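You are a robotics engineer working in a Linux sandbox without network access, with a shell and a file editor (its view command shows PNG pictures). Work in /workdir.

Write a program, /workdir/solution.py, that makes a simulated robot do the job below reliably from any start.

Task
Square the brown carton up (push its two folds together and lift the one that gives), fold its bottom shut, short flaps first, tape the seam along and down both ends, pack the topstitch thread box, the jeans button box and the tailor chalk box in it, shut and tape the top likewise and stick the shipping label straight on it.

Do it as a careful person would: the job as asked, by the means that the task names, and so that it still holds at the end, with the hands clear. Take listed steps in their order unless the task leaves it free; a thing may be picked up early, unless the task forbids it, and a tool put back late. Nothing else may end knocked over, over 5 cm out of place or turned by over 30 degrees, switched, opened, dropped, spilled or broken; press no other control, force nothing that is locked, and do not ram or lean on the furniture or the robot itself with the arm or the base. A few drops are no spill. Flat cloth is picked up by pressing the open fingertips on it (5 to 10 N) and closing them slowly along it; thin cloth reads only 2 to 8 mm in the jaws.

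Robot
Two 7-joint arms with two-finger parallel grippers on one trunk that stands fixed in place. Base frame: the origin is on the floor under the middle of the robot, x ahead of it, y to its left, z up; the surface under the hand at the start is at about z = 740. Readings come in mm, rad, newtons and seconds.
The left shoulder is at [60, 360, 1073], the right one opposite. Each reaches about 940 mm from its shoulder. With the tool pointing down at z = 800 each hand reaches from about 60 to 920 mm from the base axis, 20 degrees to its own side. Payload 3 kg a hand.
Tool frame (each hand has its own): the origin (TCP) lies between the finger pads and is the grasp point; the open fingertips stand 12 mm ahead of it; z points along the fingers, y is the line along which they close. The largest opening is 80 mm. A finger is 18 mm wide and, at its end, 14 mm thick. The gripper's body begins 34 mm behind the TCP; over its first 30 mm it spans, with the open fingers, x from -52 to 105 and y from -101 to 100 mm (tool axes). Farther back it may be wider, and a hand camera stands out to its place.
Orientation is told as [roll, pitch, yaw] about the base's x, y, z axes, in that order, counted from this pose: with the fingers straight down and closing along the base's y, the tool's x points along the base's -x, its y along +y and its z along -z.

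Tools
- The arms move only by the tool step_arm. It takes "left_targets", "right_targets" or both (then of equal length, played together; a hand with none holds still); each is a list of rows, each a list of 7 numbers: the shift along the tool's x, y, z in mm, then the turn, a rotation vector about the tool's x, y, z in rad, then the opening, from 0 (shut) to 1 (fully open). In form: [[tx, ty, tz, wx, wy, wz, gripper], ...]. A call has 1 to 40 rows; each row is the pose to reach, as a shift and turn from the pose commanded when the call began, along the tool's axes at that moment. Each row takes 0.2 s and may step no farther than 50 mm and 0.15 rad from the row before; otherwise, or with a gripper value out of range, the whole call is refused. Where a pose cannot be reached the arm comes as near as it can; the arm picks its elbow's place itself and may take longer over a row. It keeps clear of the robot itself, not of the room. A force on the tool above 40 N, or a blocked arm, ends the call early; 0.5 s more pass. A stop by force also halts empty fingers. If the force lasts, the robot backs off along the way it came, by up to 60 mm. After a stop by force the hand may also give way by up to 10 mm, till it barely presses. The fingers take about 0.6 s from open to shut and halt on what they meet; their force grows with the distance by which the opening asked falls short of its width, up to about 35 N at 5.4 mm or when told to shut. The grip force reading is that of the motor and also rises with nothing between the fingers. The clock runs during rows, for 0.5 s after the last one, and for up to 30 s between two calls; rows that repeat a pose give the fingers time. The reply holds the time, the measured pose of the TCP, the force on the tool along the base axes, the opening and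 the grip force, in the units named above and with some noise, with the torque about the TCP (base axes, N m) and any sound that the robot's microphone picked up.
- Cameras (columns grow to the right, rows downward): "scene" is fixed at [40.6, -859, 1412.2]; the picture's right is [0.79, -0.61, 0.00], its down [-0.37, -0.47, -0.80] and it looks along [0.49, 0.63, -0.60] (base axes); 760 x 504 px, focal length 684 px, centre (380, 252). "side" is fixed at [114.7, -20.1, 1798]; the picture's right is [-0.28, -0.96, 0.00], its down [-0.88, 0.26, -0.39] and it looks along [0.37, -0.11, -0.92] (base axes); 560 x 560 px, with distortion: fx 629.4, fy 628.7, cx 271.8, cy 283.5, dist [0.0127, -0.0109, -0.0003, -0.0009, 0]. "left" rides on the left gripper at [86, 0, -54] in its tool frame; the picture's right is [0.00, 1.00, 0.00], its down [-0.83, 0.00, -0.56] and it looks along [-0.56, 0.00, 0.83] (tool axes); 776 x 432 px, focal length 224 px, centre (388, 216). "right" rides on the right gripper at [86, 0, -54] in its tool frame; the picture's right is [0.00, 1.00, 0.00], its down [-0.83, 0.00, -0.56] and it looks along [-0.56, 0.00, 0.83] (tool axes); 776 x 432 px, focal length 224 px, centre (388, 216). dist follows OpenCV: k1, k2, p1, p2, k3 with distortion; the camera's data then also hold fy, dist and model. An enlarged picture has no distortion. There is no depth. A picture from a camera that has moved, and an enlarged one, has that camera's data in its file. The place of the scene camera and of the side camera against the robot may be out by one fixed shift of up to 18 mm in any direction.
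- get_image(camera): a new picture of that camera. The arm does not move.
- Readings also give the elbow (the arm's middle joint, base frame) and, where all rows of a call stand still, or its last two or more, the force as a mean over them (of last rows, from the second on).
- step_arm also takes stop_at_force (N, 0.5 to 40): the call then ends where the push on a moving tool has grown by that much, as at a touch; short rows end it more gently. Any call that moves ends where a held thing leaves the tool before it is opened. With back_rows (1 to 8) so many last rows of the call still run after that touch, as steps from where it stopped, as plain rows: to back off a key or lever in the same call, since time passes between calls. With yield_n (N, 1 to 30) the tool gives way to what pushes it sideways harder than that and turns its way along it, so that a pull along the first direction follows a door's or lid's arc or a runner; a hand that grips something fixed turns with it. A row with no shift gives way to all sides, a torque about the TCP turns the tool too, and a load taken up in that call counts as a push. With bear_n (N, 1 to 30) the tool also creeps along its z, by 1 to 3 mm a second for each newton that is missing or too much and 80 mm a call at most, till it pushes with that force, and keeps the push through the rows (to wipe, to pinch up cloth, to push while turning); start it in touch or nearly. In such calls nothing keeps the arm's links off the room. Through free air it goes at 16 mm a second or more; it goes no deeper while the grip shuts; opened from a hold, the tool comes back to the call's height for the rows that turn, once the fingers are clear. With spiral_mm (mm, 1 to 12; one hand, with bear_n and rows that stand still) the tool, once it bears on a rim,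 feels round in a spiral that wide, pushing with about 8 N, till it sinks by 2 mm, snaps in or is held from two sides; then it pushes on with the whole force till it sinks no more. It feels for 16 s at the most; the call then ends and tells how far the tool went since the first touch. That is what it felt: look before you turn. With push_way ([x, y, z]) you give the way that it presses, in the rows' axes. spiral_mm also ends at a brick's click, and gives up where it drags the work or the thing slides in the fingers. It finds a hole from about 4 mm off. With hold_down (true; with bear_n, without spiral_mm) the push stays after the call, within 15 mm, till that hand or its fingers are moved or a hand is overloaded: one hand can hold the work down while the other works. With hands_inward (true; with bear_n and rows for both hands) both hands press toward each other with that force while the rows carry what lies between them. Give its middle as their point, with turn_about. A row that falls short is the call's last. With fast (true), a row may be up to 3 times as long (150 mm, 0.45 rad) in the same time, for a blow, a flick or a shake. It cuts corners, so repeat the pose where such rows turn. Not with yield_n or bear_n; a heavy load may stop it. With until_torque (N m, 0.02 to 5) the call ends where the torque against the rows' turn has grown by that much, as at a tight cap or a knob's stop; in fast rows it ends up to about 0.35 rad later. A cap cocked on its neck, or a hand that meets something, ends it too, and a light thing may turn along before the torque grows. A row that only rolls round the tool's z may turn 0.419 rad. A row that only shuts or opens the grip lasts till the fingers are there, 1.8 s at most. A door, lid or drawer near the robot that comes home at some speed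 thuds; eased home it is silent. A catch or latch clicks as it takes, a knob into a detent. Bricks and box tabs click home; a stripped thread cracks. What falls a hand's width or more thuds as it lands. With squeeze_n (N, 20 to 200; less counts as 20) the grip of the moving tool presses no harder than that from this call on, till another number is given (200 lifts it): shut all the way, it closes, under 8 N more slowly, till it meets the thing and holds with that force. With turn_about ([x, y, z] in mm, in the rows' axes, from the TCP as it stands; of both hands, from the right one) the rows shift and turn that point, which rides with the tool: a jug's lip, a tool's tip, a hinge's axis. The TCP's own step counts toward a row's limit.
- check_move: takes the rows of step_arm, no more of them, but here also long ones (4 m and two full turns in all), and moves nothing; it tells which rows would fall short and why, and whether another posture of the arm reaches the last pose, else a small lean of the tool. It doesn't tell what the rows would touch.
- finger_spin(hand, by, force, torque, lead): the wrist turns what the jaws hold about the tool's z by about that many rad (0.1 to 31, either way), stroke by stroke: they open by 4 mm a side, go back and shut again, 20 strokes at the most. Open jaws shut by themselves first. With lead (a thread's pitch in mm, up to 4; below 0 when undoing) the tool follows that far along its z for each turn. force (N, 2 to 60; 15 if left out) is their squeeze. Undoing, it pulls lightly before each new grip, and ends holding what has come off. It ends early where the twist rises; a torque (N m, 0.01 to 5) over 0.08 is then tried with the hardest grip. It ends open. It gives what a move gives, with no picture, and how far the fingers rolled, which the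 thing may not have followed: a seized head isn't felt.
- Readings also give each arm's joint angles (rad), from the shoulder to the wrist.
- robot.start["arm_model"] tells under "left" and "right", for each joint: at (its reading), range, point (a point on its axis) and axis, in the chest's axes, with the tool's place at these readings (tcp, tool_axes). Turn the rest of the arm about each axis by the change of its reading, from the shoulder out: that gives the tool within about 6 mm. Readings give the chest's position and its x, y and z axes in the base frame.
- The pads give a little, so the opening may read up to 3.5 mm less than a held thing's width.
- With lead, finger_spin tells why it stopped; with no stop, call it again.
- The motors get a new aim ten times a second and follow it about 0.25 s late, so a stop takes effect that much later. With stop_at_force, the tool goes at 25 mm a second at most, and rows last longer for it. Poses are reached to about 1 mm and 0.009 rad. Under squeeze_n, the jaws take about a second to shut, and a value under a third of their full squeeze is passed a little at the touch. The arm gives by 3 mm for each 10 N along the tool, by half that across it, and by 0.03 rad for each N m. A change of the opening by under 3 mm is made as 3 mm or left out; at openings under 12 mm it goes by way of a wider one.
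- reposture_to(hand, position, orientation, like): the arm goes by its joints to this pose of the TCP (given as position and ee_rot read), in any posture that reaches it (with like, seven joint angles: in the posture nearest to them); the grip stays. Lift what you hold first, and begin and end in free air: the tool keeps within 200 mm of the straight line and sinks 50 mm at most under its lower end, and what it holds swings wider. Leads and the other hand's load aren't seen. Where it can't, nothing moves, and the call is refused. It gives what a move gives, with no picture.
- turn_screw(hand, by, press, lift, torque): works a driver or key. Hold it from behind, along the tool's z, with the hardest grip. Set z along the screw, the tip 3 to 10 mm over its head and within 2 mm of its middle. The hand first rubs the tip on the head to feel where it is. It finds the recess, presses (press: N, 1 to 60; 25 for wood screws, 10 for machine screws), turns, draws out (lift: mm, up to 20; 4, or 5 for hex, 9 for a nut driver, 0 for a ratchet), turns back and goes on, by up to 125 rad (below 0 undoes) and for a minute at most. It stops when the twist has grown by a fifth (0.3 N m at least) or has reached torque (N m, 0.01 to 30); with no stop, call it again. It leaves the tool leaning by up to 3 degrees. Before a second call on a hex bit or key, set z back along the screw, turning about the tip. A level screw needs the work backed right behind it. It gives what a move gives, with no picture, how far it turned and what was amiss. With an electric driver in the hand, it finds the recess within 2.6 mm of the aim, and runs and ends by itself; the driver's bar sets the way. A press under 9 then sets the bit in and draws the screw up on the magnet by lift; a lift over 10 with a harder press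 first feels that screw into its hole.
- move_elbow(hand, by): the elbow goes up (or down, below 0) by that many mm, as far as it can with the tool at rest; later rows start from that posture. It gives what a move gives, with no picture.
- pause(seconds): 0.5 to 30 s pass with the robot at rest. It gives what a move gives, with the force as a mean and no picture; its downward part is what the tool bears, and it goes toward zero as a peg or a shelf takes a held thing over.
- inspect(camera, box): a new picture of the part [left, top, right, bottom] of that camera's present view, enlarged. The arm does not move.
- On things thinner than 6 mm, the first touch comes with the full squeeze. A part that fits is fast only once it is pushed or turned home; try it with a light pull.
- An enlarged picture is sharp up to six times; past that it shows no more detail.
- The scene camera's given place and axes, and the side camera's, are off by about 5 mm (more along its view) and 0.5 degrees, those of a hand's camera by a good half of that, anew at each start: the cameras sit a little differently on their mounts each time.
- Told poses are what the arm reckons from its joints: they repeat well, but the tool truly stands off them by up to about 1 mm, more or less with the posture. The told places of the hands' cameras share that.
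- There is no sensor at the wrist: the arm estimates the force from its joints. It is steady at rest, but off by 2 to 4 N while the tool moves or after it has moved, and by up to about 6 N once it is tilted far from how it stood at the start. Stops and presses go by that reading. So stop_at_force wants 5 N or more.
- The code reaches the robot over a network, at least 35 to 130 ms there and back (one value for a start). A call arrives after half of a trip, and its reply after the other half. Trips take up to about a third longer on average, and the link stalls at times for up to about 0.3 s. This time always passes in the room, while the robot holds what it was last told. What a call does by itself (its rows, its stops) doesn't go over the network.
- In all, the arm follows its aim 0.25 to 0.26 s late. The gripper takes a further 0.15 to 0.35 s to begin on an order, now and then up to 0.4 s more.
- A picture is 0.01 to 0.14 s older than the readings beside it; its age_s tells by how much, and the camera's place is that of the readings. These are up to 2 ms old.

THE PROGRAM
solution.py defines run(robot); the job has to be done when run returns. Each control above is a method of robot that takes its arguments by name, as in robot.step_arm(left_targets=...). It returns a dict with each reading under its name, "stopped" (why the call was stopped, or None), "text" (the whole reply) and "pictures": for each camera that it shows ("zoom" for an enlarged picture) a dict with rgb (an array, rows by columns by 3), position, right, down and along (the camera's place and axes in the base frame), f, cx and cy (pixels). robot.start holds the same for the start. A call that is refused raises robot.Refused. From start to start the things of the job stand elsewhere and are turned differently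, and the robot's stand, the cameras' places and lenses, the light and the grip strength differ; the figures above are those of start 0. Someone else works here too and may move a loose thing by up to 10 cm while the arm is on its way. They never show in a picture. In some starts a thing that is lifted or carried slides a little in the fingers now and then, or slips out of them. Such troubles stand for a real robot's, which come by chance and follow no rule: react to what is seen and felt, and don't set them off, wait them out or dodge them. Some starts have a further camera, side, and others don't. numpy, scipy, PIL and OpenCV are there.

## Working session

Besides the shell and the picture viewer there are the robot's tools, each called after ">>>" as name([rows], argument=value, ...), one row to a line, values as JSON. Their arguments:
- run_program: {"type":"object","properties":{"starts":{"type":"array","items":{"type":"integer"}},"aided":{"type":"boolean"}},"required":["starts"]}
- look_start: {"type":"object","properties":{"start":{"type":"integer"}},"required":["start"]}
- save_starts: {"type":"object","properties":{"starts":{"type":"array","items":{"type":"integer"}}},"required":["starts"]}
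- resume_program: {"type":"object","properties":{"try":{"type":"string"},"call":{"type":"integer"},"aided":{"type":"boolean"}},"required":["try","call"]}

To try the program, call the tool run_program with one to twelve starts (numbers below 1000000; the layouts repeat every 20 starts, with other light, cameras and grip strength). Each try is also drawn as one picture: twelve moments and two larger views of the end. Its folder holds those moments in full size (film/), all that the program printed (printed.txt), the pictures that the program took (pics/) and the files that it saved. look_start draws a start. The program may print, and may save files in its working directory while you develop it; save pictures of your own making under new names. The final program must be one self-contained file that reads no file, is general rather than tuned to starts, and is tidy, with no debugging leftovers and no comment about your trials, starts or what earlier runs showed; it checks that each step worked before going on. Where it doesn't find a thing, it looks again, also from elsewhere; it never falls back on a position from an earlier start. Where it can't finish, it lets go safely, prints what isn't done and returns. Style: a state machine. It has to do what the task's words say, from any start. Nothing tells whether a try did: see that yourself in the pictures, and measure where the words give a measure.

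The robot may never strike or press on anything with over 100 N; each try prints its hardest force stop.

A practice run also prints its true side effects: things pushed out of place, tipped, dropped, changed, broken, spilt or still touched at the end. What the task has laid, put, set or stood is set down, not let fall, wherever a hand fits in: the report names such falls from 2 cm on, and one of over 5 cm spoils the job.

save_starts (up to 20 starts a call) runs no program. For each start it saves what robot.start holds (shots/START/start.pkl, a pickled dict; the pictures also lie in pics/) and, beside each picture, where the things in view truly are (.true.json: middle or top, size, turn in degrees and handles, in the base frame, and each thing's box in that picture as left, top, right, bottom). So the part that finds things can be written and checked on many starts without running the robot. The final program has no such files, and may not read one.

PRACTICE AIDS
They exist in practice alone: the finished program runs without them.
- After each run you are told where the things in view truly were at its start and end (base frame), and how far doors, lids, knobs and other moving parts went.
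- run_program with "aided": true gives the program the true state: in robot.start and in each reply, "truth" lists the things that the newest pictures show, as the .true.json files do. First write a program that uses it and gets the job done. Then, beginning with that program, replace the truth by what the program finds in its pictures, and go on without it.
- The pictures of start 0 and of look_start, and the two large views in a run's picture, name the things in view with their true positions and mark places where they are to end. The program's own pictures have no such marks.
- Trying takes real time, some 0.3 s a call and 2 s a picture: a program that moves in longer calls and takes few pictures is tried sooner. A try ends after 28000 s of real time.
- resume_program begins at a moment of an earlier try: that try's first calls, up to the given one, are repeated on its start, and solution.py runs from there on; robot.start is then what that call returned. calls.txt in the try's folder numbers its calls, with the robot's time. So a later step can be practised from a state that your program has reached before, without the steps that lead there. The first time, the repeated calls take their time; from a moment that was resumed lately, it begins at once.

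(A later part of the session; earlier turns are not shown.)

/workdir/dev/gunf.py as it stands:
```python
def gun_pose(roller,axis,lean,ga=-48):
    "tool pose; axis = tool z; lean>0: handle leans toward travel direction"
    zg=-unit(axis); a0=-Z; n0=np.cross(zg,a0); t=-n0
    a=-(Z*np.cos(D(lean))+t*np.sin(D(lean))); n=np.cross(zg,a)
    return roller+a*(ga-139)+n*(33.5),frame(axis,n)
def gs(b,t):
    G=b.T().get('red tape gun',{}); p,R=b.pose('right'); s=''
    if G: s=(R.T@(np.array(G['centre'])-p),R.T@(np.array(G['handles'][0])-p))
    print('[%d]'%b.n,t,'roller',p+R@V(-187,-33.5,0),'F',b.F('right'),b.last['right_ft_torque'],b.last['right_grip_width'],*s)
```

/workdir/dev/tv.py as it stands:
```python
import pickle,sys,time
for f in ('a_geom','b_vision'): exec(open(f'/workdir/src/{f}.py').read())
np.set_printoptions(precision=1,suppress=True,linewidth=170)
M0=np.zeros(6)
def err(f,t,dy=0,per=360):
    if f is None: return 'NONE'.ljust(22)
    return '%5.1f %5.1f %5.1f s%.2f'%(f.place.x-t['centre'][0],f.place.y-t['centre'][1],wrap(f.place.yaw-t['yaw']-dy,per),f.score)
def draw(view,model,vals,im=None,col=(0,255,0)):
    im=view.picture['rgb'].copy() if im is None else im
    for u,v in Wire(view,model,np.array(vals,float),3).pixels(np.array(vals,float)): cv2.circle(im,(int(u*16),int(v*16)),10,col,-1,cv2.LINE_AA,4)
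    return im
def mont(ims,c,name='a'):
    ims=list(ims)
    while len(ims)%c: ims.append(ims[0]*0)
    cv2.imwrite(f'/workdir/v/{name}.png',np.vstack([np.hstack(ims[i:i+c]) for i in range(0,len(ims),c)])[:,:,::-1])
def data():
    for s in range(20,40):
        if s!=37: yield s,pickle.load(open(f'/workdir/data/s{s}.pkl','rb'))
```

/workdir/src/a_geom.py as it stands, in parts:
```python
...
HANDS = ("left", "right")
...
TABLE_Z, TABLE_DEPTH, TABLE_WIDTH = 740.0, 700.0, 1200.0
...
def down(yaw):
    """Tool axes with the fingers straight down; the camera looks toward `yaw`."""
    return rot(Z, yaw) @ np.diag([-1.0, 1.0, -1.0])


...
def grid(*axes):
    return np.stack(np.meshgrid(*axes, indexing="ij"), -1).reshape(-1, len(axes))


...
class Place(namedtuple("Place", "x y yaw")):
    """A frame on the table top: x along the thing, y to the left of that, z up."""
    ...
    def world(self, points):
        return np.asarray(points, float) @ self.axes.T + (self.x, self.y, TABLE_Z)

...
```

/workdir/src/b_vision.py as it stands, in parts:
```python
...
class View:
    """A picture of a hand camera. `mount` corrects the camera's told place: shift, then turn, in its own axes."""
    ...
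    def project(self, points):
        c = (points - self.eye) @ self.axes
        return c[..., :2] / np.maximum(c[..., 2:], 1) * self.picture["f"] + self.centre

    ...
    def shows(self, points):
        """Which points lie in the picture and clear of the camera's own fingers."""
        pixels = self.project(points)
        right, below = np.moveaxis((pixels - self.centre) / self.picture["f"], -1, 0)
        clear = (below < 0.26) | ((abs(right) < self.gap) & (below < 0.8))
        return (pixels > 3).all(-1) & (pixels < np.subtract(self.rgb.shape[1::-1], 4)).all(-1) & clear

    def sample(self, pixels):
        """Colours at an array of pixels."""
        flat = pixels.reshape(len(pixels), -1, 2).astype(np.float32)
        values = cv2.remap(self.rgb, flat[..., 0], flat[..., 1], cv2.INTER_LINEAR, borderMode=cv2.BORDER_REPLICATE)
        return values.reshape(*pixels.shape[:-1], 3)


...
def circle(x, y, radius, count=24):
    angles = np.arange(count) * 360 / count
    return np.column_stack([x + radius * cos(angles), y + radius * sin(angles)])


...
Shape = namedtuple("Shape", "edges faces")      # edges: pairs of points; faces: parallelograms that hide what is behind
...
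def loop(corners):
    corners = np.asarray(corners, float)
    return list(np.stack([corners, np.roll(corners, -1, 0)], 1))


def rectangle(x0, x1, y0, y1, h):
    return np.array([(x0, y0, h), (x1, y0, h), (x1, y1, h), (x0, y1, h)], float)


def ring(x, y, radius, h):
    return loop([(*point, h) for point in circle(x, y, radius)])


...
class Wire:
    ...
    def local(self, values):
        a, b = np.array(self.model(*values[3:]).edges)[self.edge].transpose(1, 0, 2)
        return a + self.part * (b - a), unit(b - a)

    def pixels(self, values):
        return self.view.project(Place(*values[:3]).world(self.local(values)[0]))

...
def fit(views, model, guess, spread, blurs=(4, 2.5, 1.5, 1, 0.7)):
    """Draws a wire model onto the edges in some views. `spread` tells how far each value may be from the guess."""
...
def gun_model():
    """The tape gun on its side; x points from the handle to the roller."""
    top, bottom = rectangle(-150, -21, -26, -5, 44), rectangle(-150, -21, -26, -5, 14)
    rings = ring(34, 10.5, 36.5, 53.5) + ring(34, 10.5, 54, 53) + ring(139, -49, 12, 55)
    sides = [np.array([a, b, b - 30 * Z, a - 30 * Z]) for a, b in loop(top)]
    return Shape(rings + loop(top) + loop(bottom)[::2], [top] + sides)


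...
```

View /workdir/runs/053_start7/fail1.png

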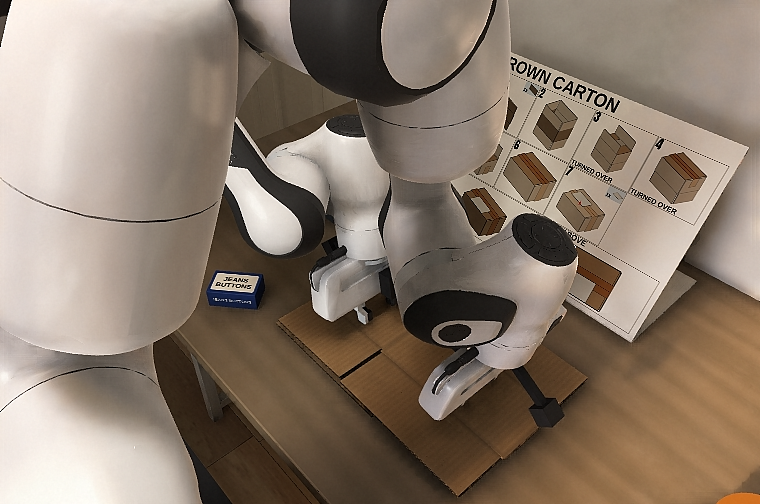

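```bash
cd /workdir; cat dev/col.py; cat dev/show.py | head -40; sed -n 1,200p dev/ik1.py | head -60; grep -n "" runs/053_start11/printed.txt | cut -c1-260 | head -20; grep -n "" runs/053_start14/printed.txt | cut -c1-260| head -12
```

```text
exec(open('/workdir/dev/lib0.py').read())
st=pickle.load(open('/workdir/shots/7/start.pkl','rb')); K={h:Kin(st,h) for h in ('left','right')}
def caps(k,q,gun=False):
    p,R,A,P=k.fk(q); S=P[1]; E=P[3]; W=P[5]; sg=np.sign(k.ax[0][2])
    up=A[2]*sg; fa=A[4]*sg; j6=-A[5]; x,y,z=R.T
    return {'col':(S-Z*333,S,62),'sh':(S-A[1]*72,S+A[1]*72,58),'up':(S,S+up*230,60),'up2':(S+up*230,E,60),'el':(E-A[3]*55,E+A[3]*55,57),
      'fa':(W-fa*290,W-fa*190,57),'fa2':(W-fa*190+j6*30,W+j6*88,43),'wr':(W,W+j6*80,50),'j7':(p-z*245,p-z*140,48),
      'bulge':(p-z*132,p-z*132+(y-x)*0.707*62,26),'hand':(p-z*62-y*75,p-z*62+y*75,29),'hand2':(p-z*90-y*70,p-z*90+y*70,26),'cam':(p-z*67-x*32,p-z*67+x*92,24),'fing':(p-y*45,p+y*45,13),
      **({'handle':(p+x*92,p-x*20,16),'roll':(p-x*82+y*26,p-x*82+y*26,58),'nose':(p-x*82,p-x*187-y*33,26)} if gun else {})}
def sd(a,b):
    t=np.linspace(0,1,9)[:,None]; A=a[0]+t*(a[1]-a[0]); d=b[1]-b[0]; u=np.clip((A-b[0])@d/(d@d+1e-9),0,1)[:,None]
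    return np.linalg.norm(A-b[0]-u*d,axis=1).min()-a[2]-b[2]
def clear(c1,c2): return min((round(sd(a,b)),n,m) for n,a in c1.items() for m,b in c2.items())
def own(c): return clear({n:c[n] for n in c if n in('hand','hand2','cam','handle','j7','wr','bulge')},{n:c[n] for n in('col','sh','up')})
def low(c): return min((round(min(a[0][2],a[1][2])-a[2]),n) for n,a in c.items() if n not in('col','fing'))
def r1(q): return np.round(q,2).tolist()
import pickle,sys,cv2,numpy as np
ims=[]
for a in sys.argv[2:]:
    s,k=a.split(':'); ims.append(pickle.load(open(f'/workdir/data/s{s}.pkl','rb'))[k]['rgb'][:,:,::-1])
c=int(sys.argv[1])
while len(ims)%c: ims.append(ims[0]*0)
cv2.imwrite('/workdir/v/a.png',np.vstack([np.hstack(ims[i:i+c]) for i in range(0,len(ims),c)]))
exec(open('/workdir/dev/lib0.py').read()); exec(open('/workdir/dev/gunf.py').read())
st=pickle.load(open('/workdir/shots/7/start.pkl','rb')); k=Kin(st,'right'); kl=Kin(st,'left')
print(k.lo,k.hi)
def path(c,psi,top):
    ax=rot(Z,psi)@X; t=np.cross(Z,ax); C=V(c[0],c[1],top); out=[]
    for s,z,l in ((-123,-50,-20),(-123,0,0),(-110,13,15),(-55,13,30),(0,13,40),(55,13,50),(110,13,60),(123,0,65),(123,-55,70),(123,-55,50),(123,-55,25)):
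        out.append(gun_pose(C+t*s+Z*z,ax,l))
    return out
g=V(469,-571,769)-48*rot(Z,10)@X
q0,_=k.ik(g+Z*250,down(10),k.at)
for psi in (0,20,45,70,90,110):
  for c in ((450,-200),(520,-200),(450,-100),(450,-300)):
    res=[]
    for top in (915,840):
        P=path(c,psi,top); q=q0.copy(); p0,Ra=g+Z*250,down(10); m=9; ok=True
        for a in np.linspace(0,1,12):
            q,o=k.ik(p0+a*(P[0][0]-p0),Ra@rexp(a*rlog(Ra.T@P[0][1])),q)
        Q=[]
        for p,R in P:
            q,o=k.ik(p,R,q); ok&=o; Q.append(q)
        M=np.array([k.margin(q) for q in Q]); res.append('%s %.2f j%d'%(ok,M.min(),M.min(0).argmin()+1))
    print(psi,c,res,np.round(Q[0],1),np.round(Q[8],1))
1:[0] t=0 survey
2:   table [243.0, -733.0, 0.0] leaflet [719.0, -155.0, -2.0] mounts [[-0.8, -1.6, 3.4, -0.1, 0.2, -0.0], [1.6, -0.9, -0.1, -0.2, 0.0, 0.0]]
3:   err [[3.3, -0.7, 0.2], [-2.1, 0.4, -0.2], [-0.1, -0.4, -0.2], [2.0, -0.3, -0.1], [1.2, 0.2, -0.3], [1.6, 0.2, -0.3]]
4:[15] t=27 park_gun
5:   close gun [533.1, -470.6, 7.4] err [3.1, 0.4, 0.4]
6:[27] t=49 place_flat
7:   flat [439.4, -85.4, 6.8] err [0.4, -0.4, -0.2]
8:   drag to [480.0, -150.0, -90.0]
9:   [34] ['stopped in row 3 (right hand): the force on the tool passed its limit at 61 N (the readings are from after the']
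10:       ([475.3, 10.4, 765.7], [-0.9, 0.5, 0.3], [0.62, 0.55, 0.09, 2.3, 0.2, 0.14, -0.66]) ([550.9, -161.2, 766.0], [-0.1, -2.3, 0.8], [0.35, 0.53, 0.03, 2.23, 0.41, 0.42, -2.0])
11:place_flat: the arm was stopped
12:[42] t=72 place_flat
13:   flat [443.0, -86.5, 8.1] err [-0.0, -0.5, 0.1]
14:   drag to [480.0, -150.0, -90.0]
15:   [50] ['stopped in row 3 (right hand): the force on the tool passed its limit at 51 N (the readings are from after the']
16:       ([475.6, 11.8, 765.7], [-1.3, 1.3, 1.5], [0.61, 0.55, 0.1, 2.3, 0.17, 0.14, -0.62]) ([557.0, -162.5, 765.7], [-1.2, -1.4, 1.8], [0.36, 0.54, 0.01, 2.22, 0.41, 0.42, -2.0])
17:Traceback (most recent call last):
18:  File "solution.py", line 1531, in drag_flat
19:    print("   drag to", r1(b)); Job.drag_flat(self, a, b)
20:                                ~~~~~~~~~~~~~^^^^^^^^^^^^
1:[0] t=0 survey
2:   table [435.0, -820.0, 0.0] leaflet [927.0, -246.0, -4.0] mounts [[0.6, 0.1, 1.0, -0.1, -0.0, -0.1], [-3.2, 2.8, 0.8, 0.3, -0.1, 0.4]]
3:   err [[5.0, -0.5, 0.1], [-1.3, 0.8, 0.5], [0.3, 1.1, -0.1], [0.9, -0.1, -0.1], [0.8, -0.1, -0.0], [1.0, 0.8, -0.4]]
4:[15] t=30 park_gun
5:   close gun [689.2, -536.6, 5.2] err [4.2, -1.6, 0.2]
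6:[27] t=52 place_flat
7:   flat [561.4, -188.8, 290.7] err [0.4, 1.2, -0.3]
8:   drag to [540.0, -220.0, 285.0]
9:   [34] ['stopped in row 2 (right hand): the force on the tool passed its limit at 58 N (the readings are from after the']
10:       ([582.4, -163.0, 765.1], [-1.0, 0.1, 0.6], [0.69, 0.96, 0.1, 1.44, 0.06, 0.62, -0.83]) ([592.2, -352.8, 765.4], [-0.5, 1.5, 1.8], [-0.13, 0.54, 0.13, 2.23, 0.29, 0.4, -1.91])
11:place_flat: the arm was stopped
12:[42] t=74 place_flat
```

```bash
cd /workdir; cat > dev/g1.py <<'E'
exec(open('/workdir/dev/tv.py').read())
from scipy.optimize import minimize
# fit gun model parameters over all starts (camera errors average out)
V=[]
for s,d in data():
    T={t['name']:t for t in d['truth']} if isinstance(d['truth'],list) else d['truth']
    g=T['red tape gun']; P=Place(*g['centre'][:2],g['yaw'])
    for k in ('gun','gun2','R'): V.append((k,View(d[k],M0),P))
ims=[]
for key in ('gun','gun2'):
  for h in (44,53):
    acc=0;w=0
    xs,ys=np.arange(-170,170,0.5),np.arange(-80,80,0.5)
    for k,v,P in V:
        if k!=key: continue
        pts=P.world(grid(xs,ys,[h])).reshape(len(xs),len(ys),3); ok=v.shows(pts)[...,None]
        acc=acc+v.sample(v.project(pts))*ok; w=w+ok
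    im=np.clip(acc/np.maximum(w,1),0,255).astype('uint8').transpose(1,0,2)[::-1].copy()
    for a,b in gun_model().edges:
        if abs(a[2]-h)<4: cv2.line(im,(int((a[0]+170)*2),int((80-a[1])*2)),(int((b[0]+170)*2),int((80-b[1])*2)),(0,255,0),1)
    ims.append(im)
mont(ims,2)
print([ (k,np.round(P.local(v.eye))) for k,v,P in V[:3]], g)
E
python3 dev/g1.py
```

```text
[('gun', array([-209.,  263.,  443.])), ('gun2', array([-156.,  -36.,  253.])), ('R', array([-209.,  263.,  443.]))] {'name': 'red tape gun', 'centre': [545.0, -649.0, 769.0], 'size': [307.0, 125.0, 58.0], 'yaw': 26.0, 'tilt': 0, 'foot_top_z': [740.0, 798.0], 'handles': [[468.0, -706.0, 769.0]]}
```

View /workdir/v/a.png

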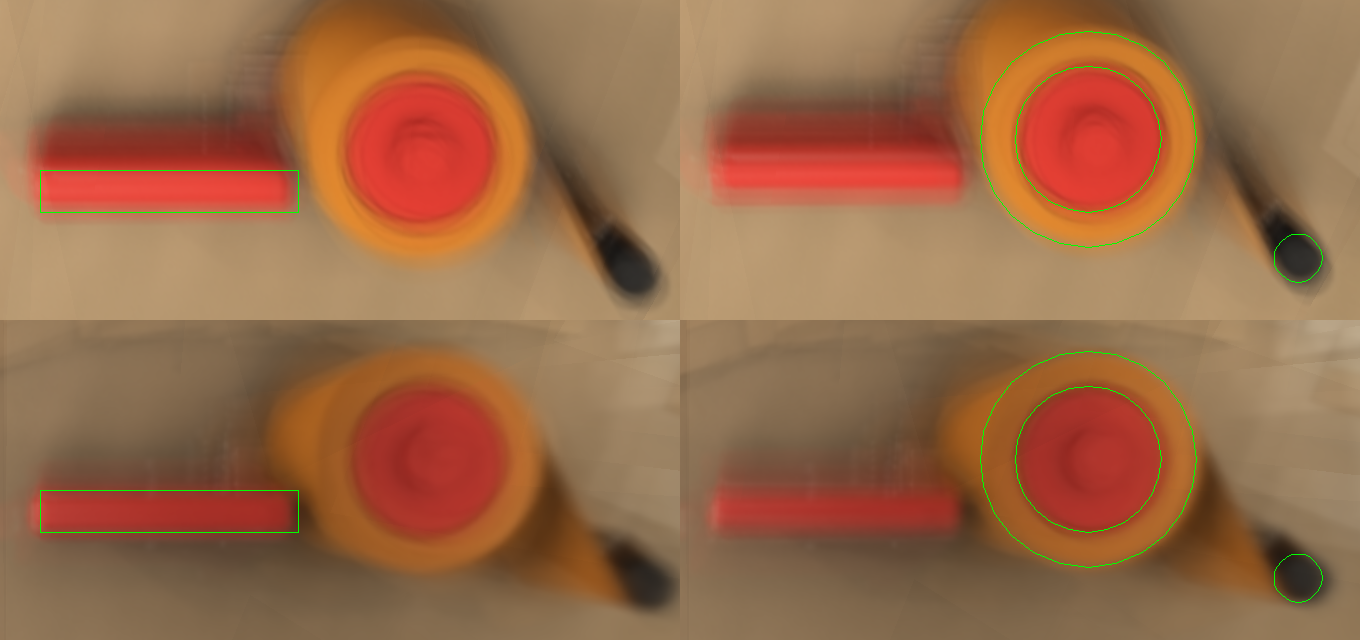

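```bash
cd /workdir; cat > dev/g2.py <<'E'
exec(open('/workdir/dev/tv.py').read())
def gm(cx,cy,r1,r2,h1,h2,x0,x1,y0,y1,ht,hb,rx,ry,rr):
    top, bottom = rectangle(x0,x1,y0,y1,ht), rectangle(x0,x1,y0,y1,hb)
    rings = ring(cx,cy,r1,h1) + ring(cx,cy,r2,h2) + ring(rx,ry,rr,55)
    sides = [np.array([a, b, b - (ht-hb) * Z, a - (ht-hb) * Z]) for a, b in loop(top)]
    return Shape(rings + loop(top) + loop(bottom)[::2], [top] + sides)
g0=[35,10.5,37,54,54,53,-151,-26,-26,-5,44,14,140,-50,12]
out=[]
for s,d in data():
    T={t['name']:t for t in d['truth']} if isinstance(d['truth'],list) else d['truth']
    g=T['red tape gun']; P=Place(*g['centre'][:2],g['yaw'])
    f=fit([View(d[k],M0) for k in ('gun','gun2')],gm,list(P)+g0,[.01,.01,.01]+[3]*15)
    out.append(f.extras); 
out=np.array(out); print(np.median(out,0)); print(out.std(0))
E
python3 dev/g2.py; cat > dev/g3.py <<'E'
exec(open('/workdir/dev/tv.py').read())
import glob
ims=[]
for r in sorted(glob.glob('/workdir/runs/053*')):
    L=pickle.load(open(r+'/views.pkl','rb'))
    for e in L:
        if e['state']=='park_gun':
            v=View(dict(e['cam'],rgb=cv2.imdecode(e['png'],1)),e['mount'],e['opening']); g=e['truth']['red tape gun']; P=Place(*g['centre'][:2],g['yaw'])
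            ims.append(cv2.resize(draw(v,gun_model,P)[60:330,180:600],None,fx=1.6,fy=1.6)); print(P.local(v.eye))
mont(ims,2)
E
python3 dev/g3.py
```

```text
[  36.4    9.3   37.7   54.1   53.3   52.4 -151.1  -24.5  -26.3   -7.4   42.5   15.4  138.6  -48.6   11.8]
[2.9 2.6 1.3 0.2 2.1 2.7 1.3 1.9 2.6 2.4 3.6 3.2 3.  2.3 0.7]
[-131.9  -15.6  221.8]
[-126.5  -19.9  222.9]
[-132.   -20.4  223.3]
```

View /workdir/v/a.png

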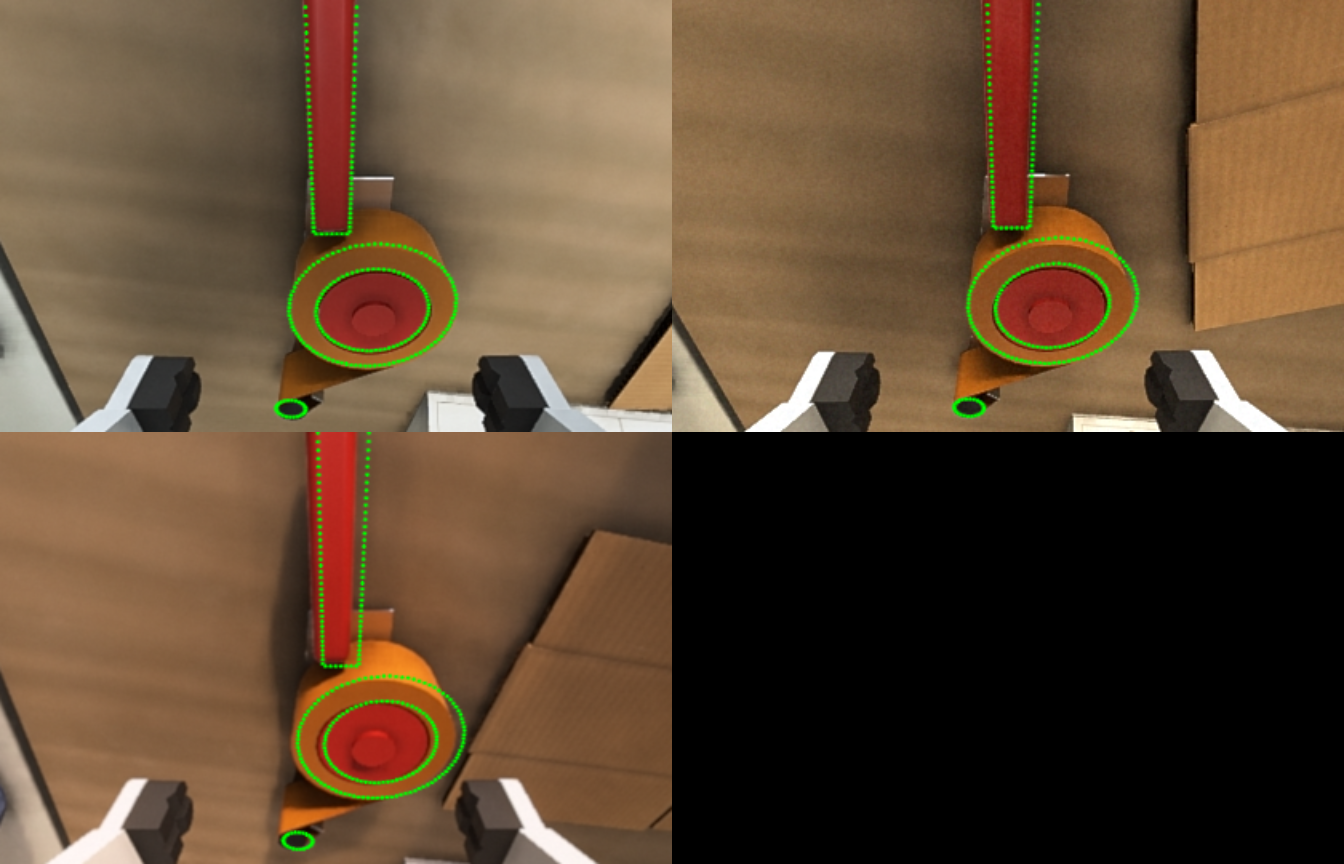

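```bash
cd /workdir; cat > dev/g4.py <<'E'
exec(open('/workdir/dev/tv.py').read())
ims=[]
for s,d in list(data())[:3]:
    p=d['gun2']; print(p['f'],p['cx'],p['cy'],p['rgb'].shape)
    ims.append(cv2.resize(p['rgb'][260:432,200:576],None,fx=3.6,fy=3.6,interpolation=cv2.INTER_CUBIC))
mont(ims[:2],1)
E
python3 dev/g4.py; ls shots; cat dev/e32.py | head -40
```

```text
224.5 388.0 216.0 (432, 776, 3)
224.5 388.0 216.0 (432, 776, 3)
224.5 388.0 216.0 (432, 776, 3)
0
1
10
11
12
13
14
15
16
17
18
19
2
3
4
5
6
7
8
9
def run(robot):
    b=Bot(robot); out={}; TT={}
    def shot(name,cam,box=None):
        p=b.pic(cam,None,box); TT.update(b.T()); out[name]=dict(p,pose=b.pose(cam),truth=b.T()); return p
    b.run([{'left':(V(400,200,1130),down(0),1),'right':(V(400,-300,1130),down(0),1)}])
    L=shot('L','left'); R=shot('R','right')
    c=TT['brown carton']; d=rot(Z,c['yaw'])@X; M=np.array(c['centre'])+d*75
    shot('carton','right',box_at(R,M,230))
    g=TT.get('red tape gun'); G=np.array(g['centre']) if g else V(500,-600,769); gy=g['yaw'] if g else 0
    shot('gun','right',box_at(R,G,170))
    E=np.array(TT['shipping label']['centre']); ly=TT['shipping label']['yaw']+90
    b.run([{'left':(E-rot(Z,ly)@X*50+Z*130,down(ly)),'right':(G-rot(Z,gy)@X*48+Z*170,down(gy))}])
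    shot('label','left'); shot('gun2','right')
    for n in ('topstitch thread box','tailor chalk box','jeans button box'):
        t=TT[n]; yw=min((t['yaw']+180*k for k in range(-3,3)),key=lambda a:abs(a+80))
        b.go('left',np.array(t['centre'])*V(1,1,0)+Z*930,down(yw)@rot(Y,15)); shot(n.split()[1],'left')
    out['truth']=TT; pickle.dump(out,open('data.pkl','wb'))
```

View /workdir/v/a.png

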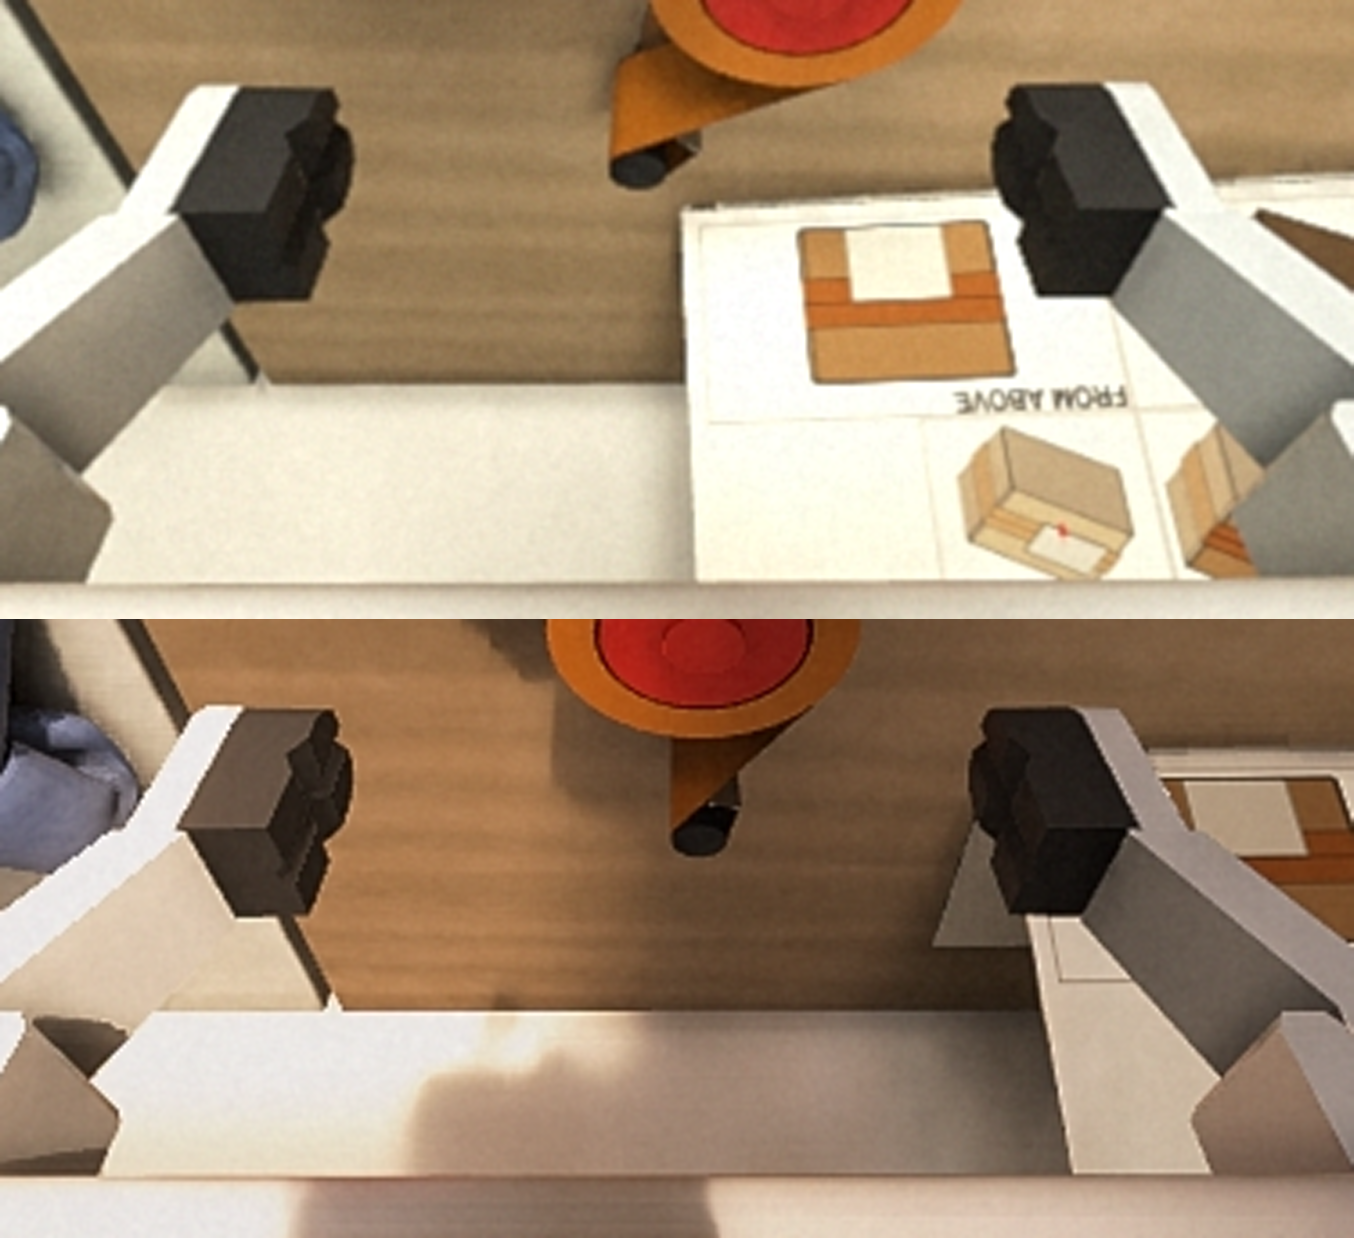

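```bash
cd /workdir; cat > dev/g5.py <<'E'
exec(open('/workdir/dev/tv.py').read())
def in_tool(picture,p,R):
    return dict(picture, position=(picture["position"]-p)@R+TABLE_Z*Z, **{k:picture[k]@R for k in ("right","down","along")})
def pm(dz, y=50, y2=None, zt=9.5, zb=-8, xf=9, xb=-9, dy=0):
    y2=y if y2 is None else y2
    e=[]
    for s in (-1,1):
        c=[(xf,s*42,zt),(xf,s*(y+3),zt),(xf,s*y,zt),(xf,s*y2,zb),(xb,s*(y2+dy),zb),(xb,s*42,zb)]
        c=np.array(c,float)+dz*Z
        e+=[(c[0],c[1]),(c[2],c[3]),(c[3],c[4]),(c[4],c[5])]
    return Shape(e,[])
import functools
W0=Wire
class Wire(W0):
    def __init__(s,v,m,val,spacing=1): W0.__init__(s,v,m,val,1)
ims=[];out=[]
for s,d in data():
    for k in ('L','R'):
        p=d[k]; pp,R=p['pose'][:2]
        v=View(in_tool(p,pp,R),M0,999)
        f=fit([v],pm,(0,0,0,0),(3,3,.5,3),blurs=(3,2,1.2,.7,.4))
        f2=fit([v],pm,list(f.place)+[f.extras[0],50,50,9.5,-8,9,-9,0],(.01,1,.5,.01,2,2,2,2,.01,2,1),blurs=(1.2,.7,.4))
        out.append([*f.place,f.extras[0],f.score,f2.score,*f2.extras[1:]])
        if len(ims)<4:
            im=cv2.resize(p['rgb'][260:360,220:556],None,fx=4,fy=4,interpolation=cv2.INTER_CUBIC); val=np.array([*f.place,*f.extras])
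            for u,w in Wire(v,pm,val).pixels(val): cv2.circle(im,(int((u-220+.5)*4),int((w-260+.5)*4)),1,(0,255,0),-1)
            ims.append(im)
out=np.array(out); np.set_printoptions(precision=2); print(out[:8]); print(out.mean(0)); print(out.std(0)); mont(ims[:3],1)
E
python3 dev/g5.py
```

```text
[[ -0.4    0.83   0.31   5.36   0.82   0.99  50.13  50.22   6.63  -7.71   9.    -9.95  -0.26]
 [  0.88  -0.28   0.16   1.08   0.7    0.99  50.43  50.72   7.13  -7.5    9.   -10.24  -0.43]
 [ -0.27   2.6    0.08   3.9    0.77   0.99  50.12  50.28   6.68  -7.75   9.   -10.13  -0.37]
 [ -0.83  -1.85   0.     2.42   0.83   0.99  50.2   50.34   6.92  -7.61   9.   -10.28  -0.28]
 [ -2.23   1.72  -0.12   5.38   0.87   0.98  50.04  50.21   6.55  -7.79   9.   -10.07  -0.38]
 [ -1.45   0.97   0.14   5.89   0.85   0.84  49.8   50.2   10.18  -7.88   9.   -10.13  -0.4 ]
 [  0.55   2.26  -0.28   0.85   0.86   0.99  50.08  50.19   6.88  -7.86   9.    -9.9   -0.38]
 [ -3.63   1.17   0.5    5.74   0.82   0.89  50.47  50.41   7.9   -7.46   9.   -10.02  -0.68]]
[-1.3   0.07  0.01  4.38  0.8   0.94 50.16 50.2   7.42 -7.61  9.   -9.94 -0.35]
[2.09 1.81 0.21 2.05 0.09 0.11 0.34 0.2  1.28 0.63 0.   0.65 0.16]
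```

View /workdir/v/a.png

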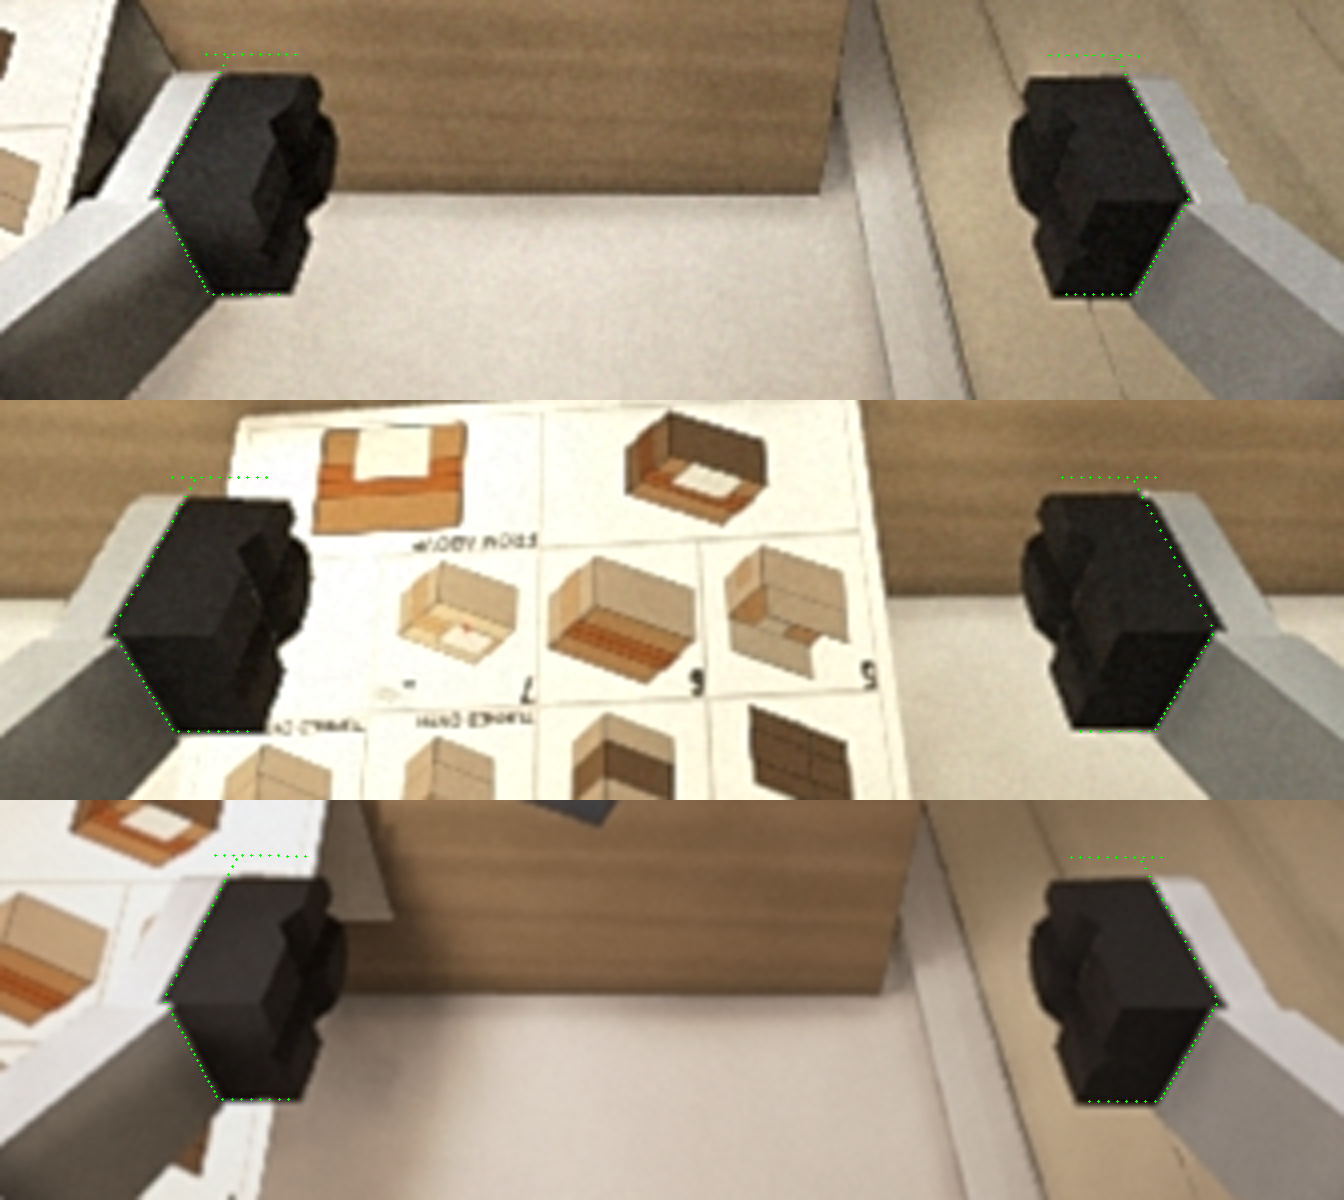

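```bash
cd /workdir; cat > dev/g6.py <<'E'
exec(open('/workdir/dev/g5.py').read().split('ims=[];out')[0])
def pics():
    for s,d in data():
        for k in ('L','R'): yield (d[k],*d[k]['pose'][:2])
    for s in range(20):
        st=pickle.load(open(f'/workdir/shots/{s}/start.pkl','rb'))
        for h in HANDS: yield st['pictures'][h],np.array(st[h+'_position']),Rotation.from_euler('xyz',st[h+'_ee_rot']).as_matrix()@down(0)
g=[49.2,49.2,9.8,-4.3,9.3,-9.3,-.3]
out=[]
for p,pp,R in pics():
    v=View(in_tool(p,pp,R),M0,999)
    f=fit([v],lambda dz:pm(dz,*g),(0,0,0,0),(3,3,.5,3),blurs=(4,2.5,1.5,1,.6,.4))
    f2=fit([v],pm,list(f.place)+[f.extras[0]]+g,(.01,1,.5,.01,2,2,2,2,.01,2,1),blurs=(.7,.4))
    out.append([*f.place,f.extras[0],f.score,f2.score,*f2.extras[1:]])
out=np.array(out); np.set_printoptions(precision=2); print(out.mean(0)); print(out.std(0)); print(out.min(0)); print(out.max(0))
E
python3 dev/g6.py
```

```text
[-0.22  0.05  0.01  0.73  0.95  0.95 49.11 49.28  9.84 -4.22  9.3  -9.58 -0.36]
[1.92 1.89 0.25 2.53 0.09 0.09 0.16 0.1  0.33 0.13 0.   0.39 0.12]
[ -5.92  -4.43  -0.79  -4.5    0.59   0.63  48.45  48.91   8.62  -4.43   9.3  -11.67  -0.62]
[ 4.86  4.67  0.67  8.89  1.    1.   49.67 49.82 11.58 -3.42  9.3  -8.53  0.26]
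```

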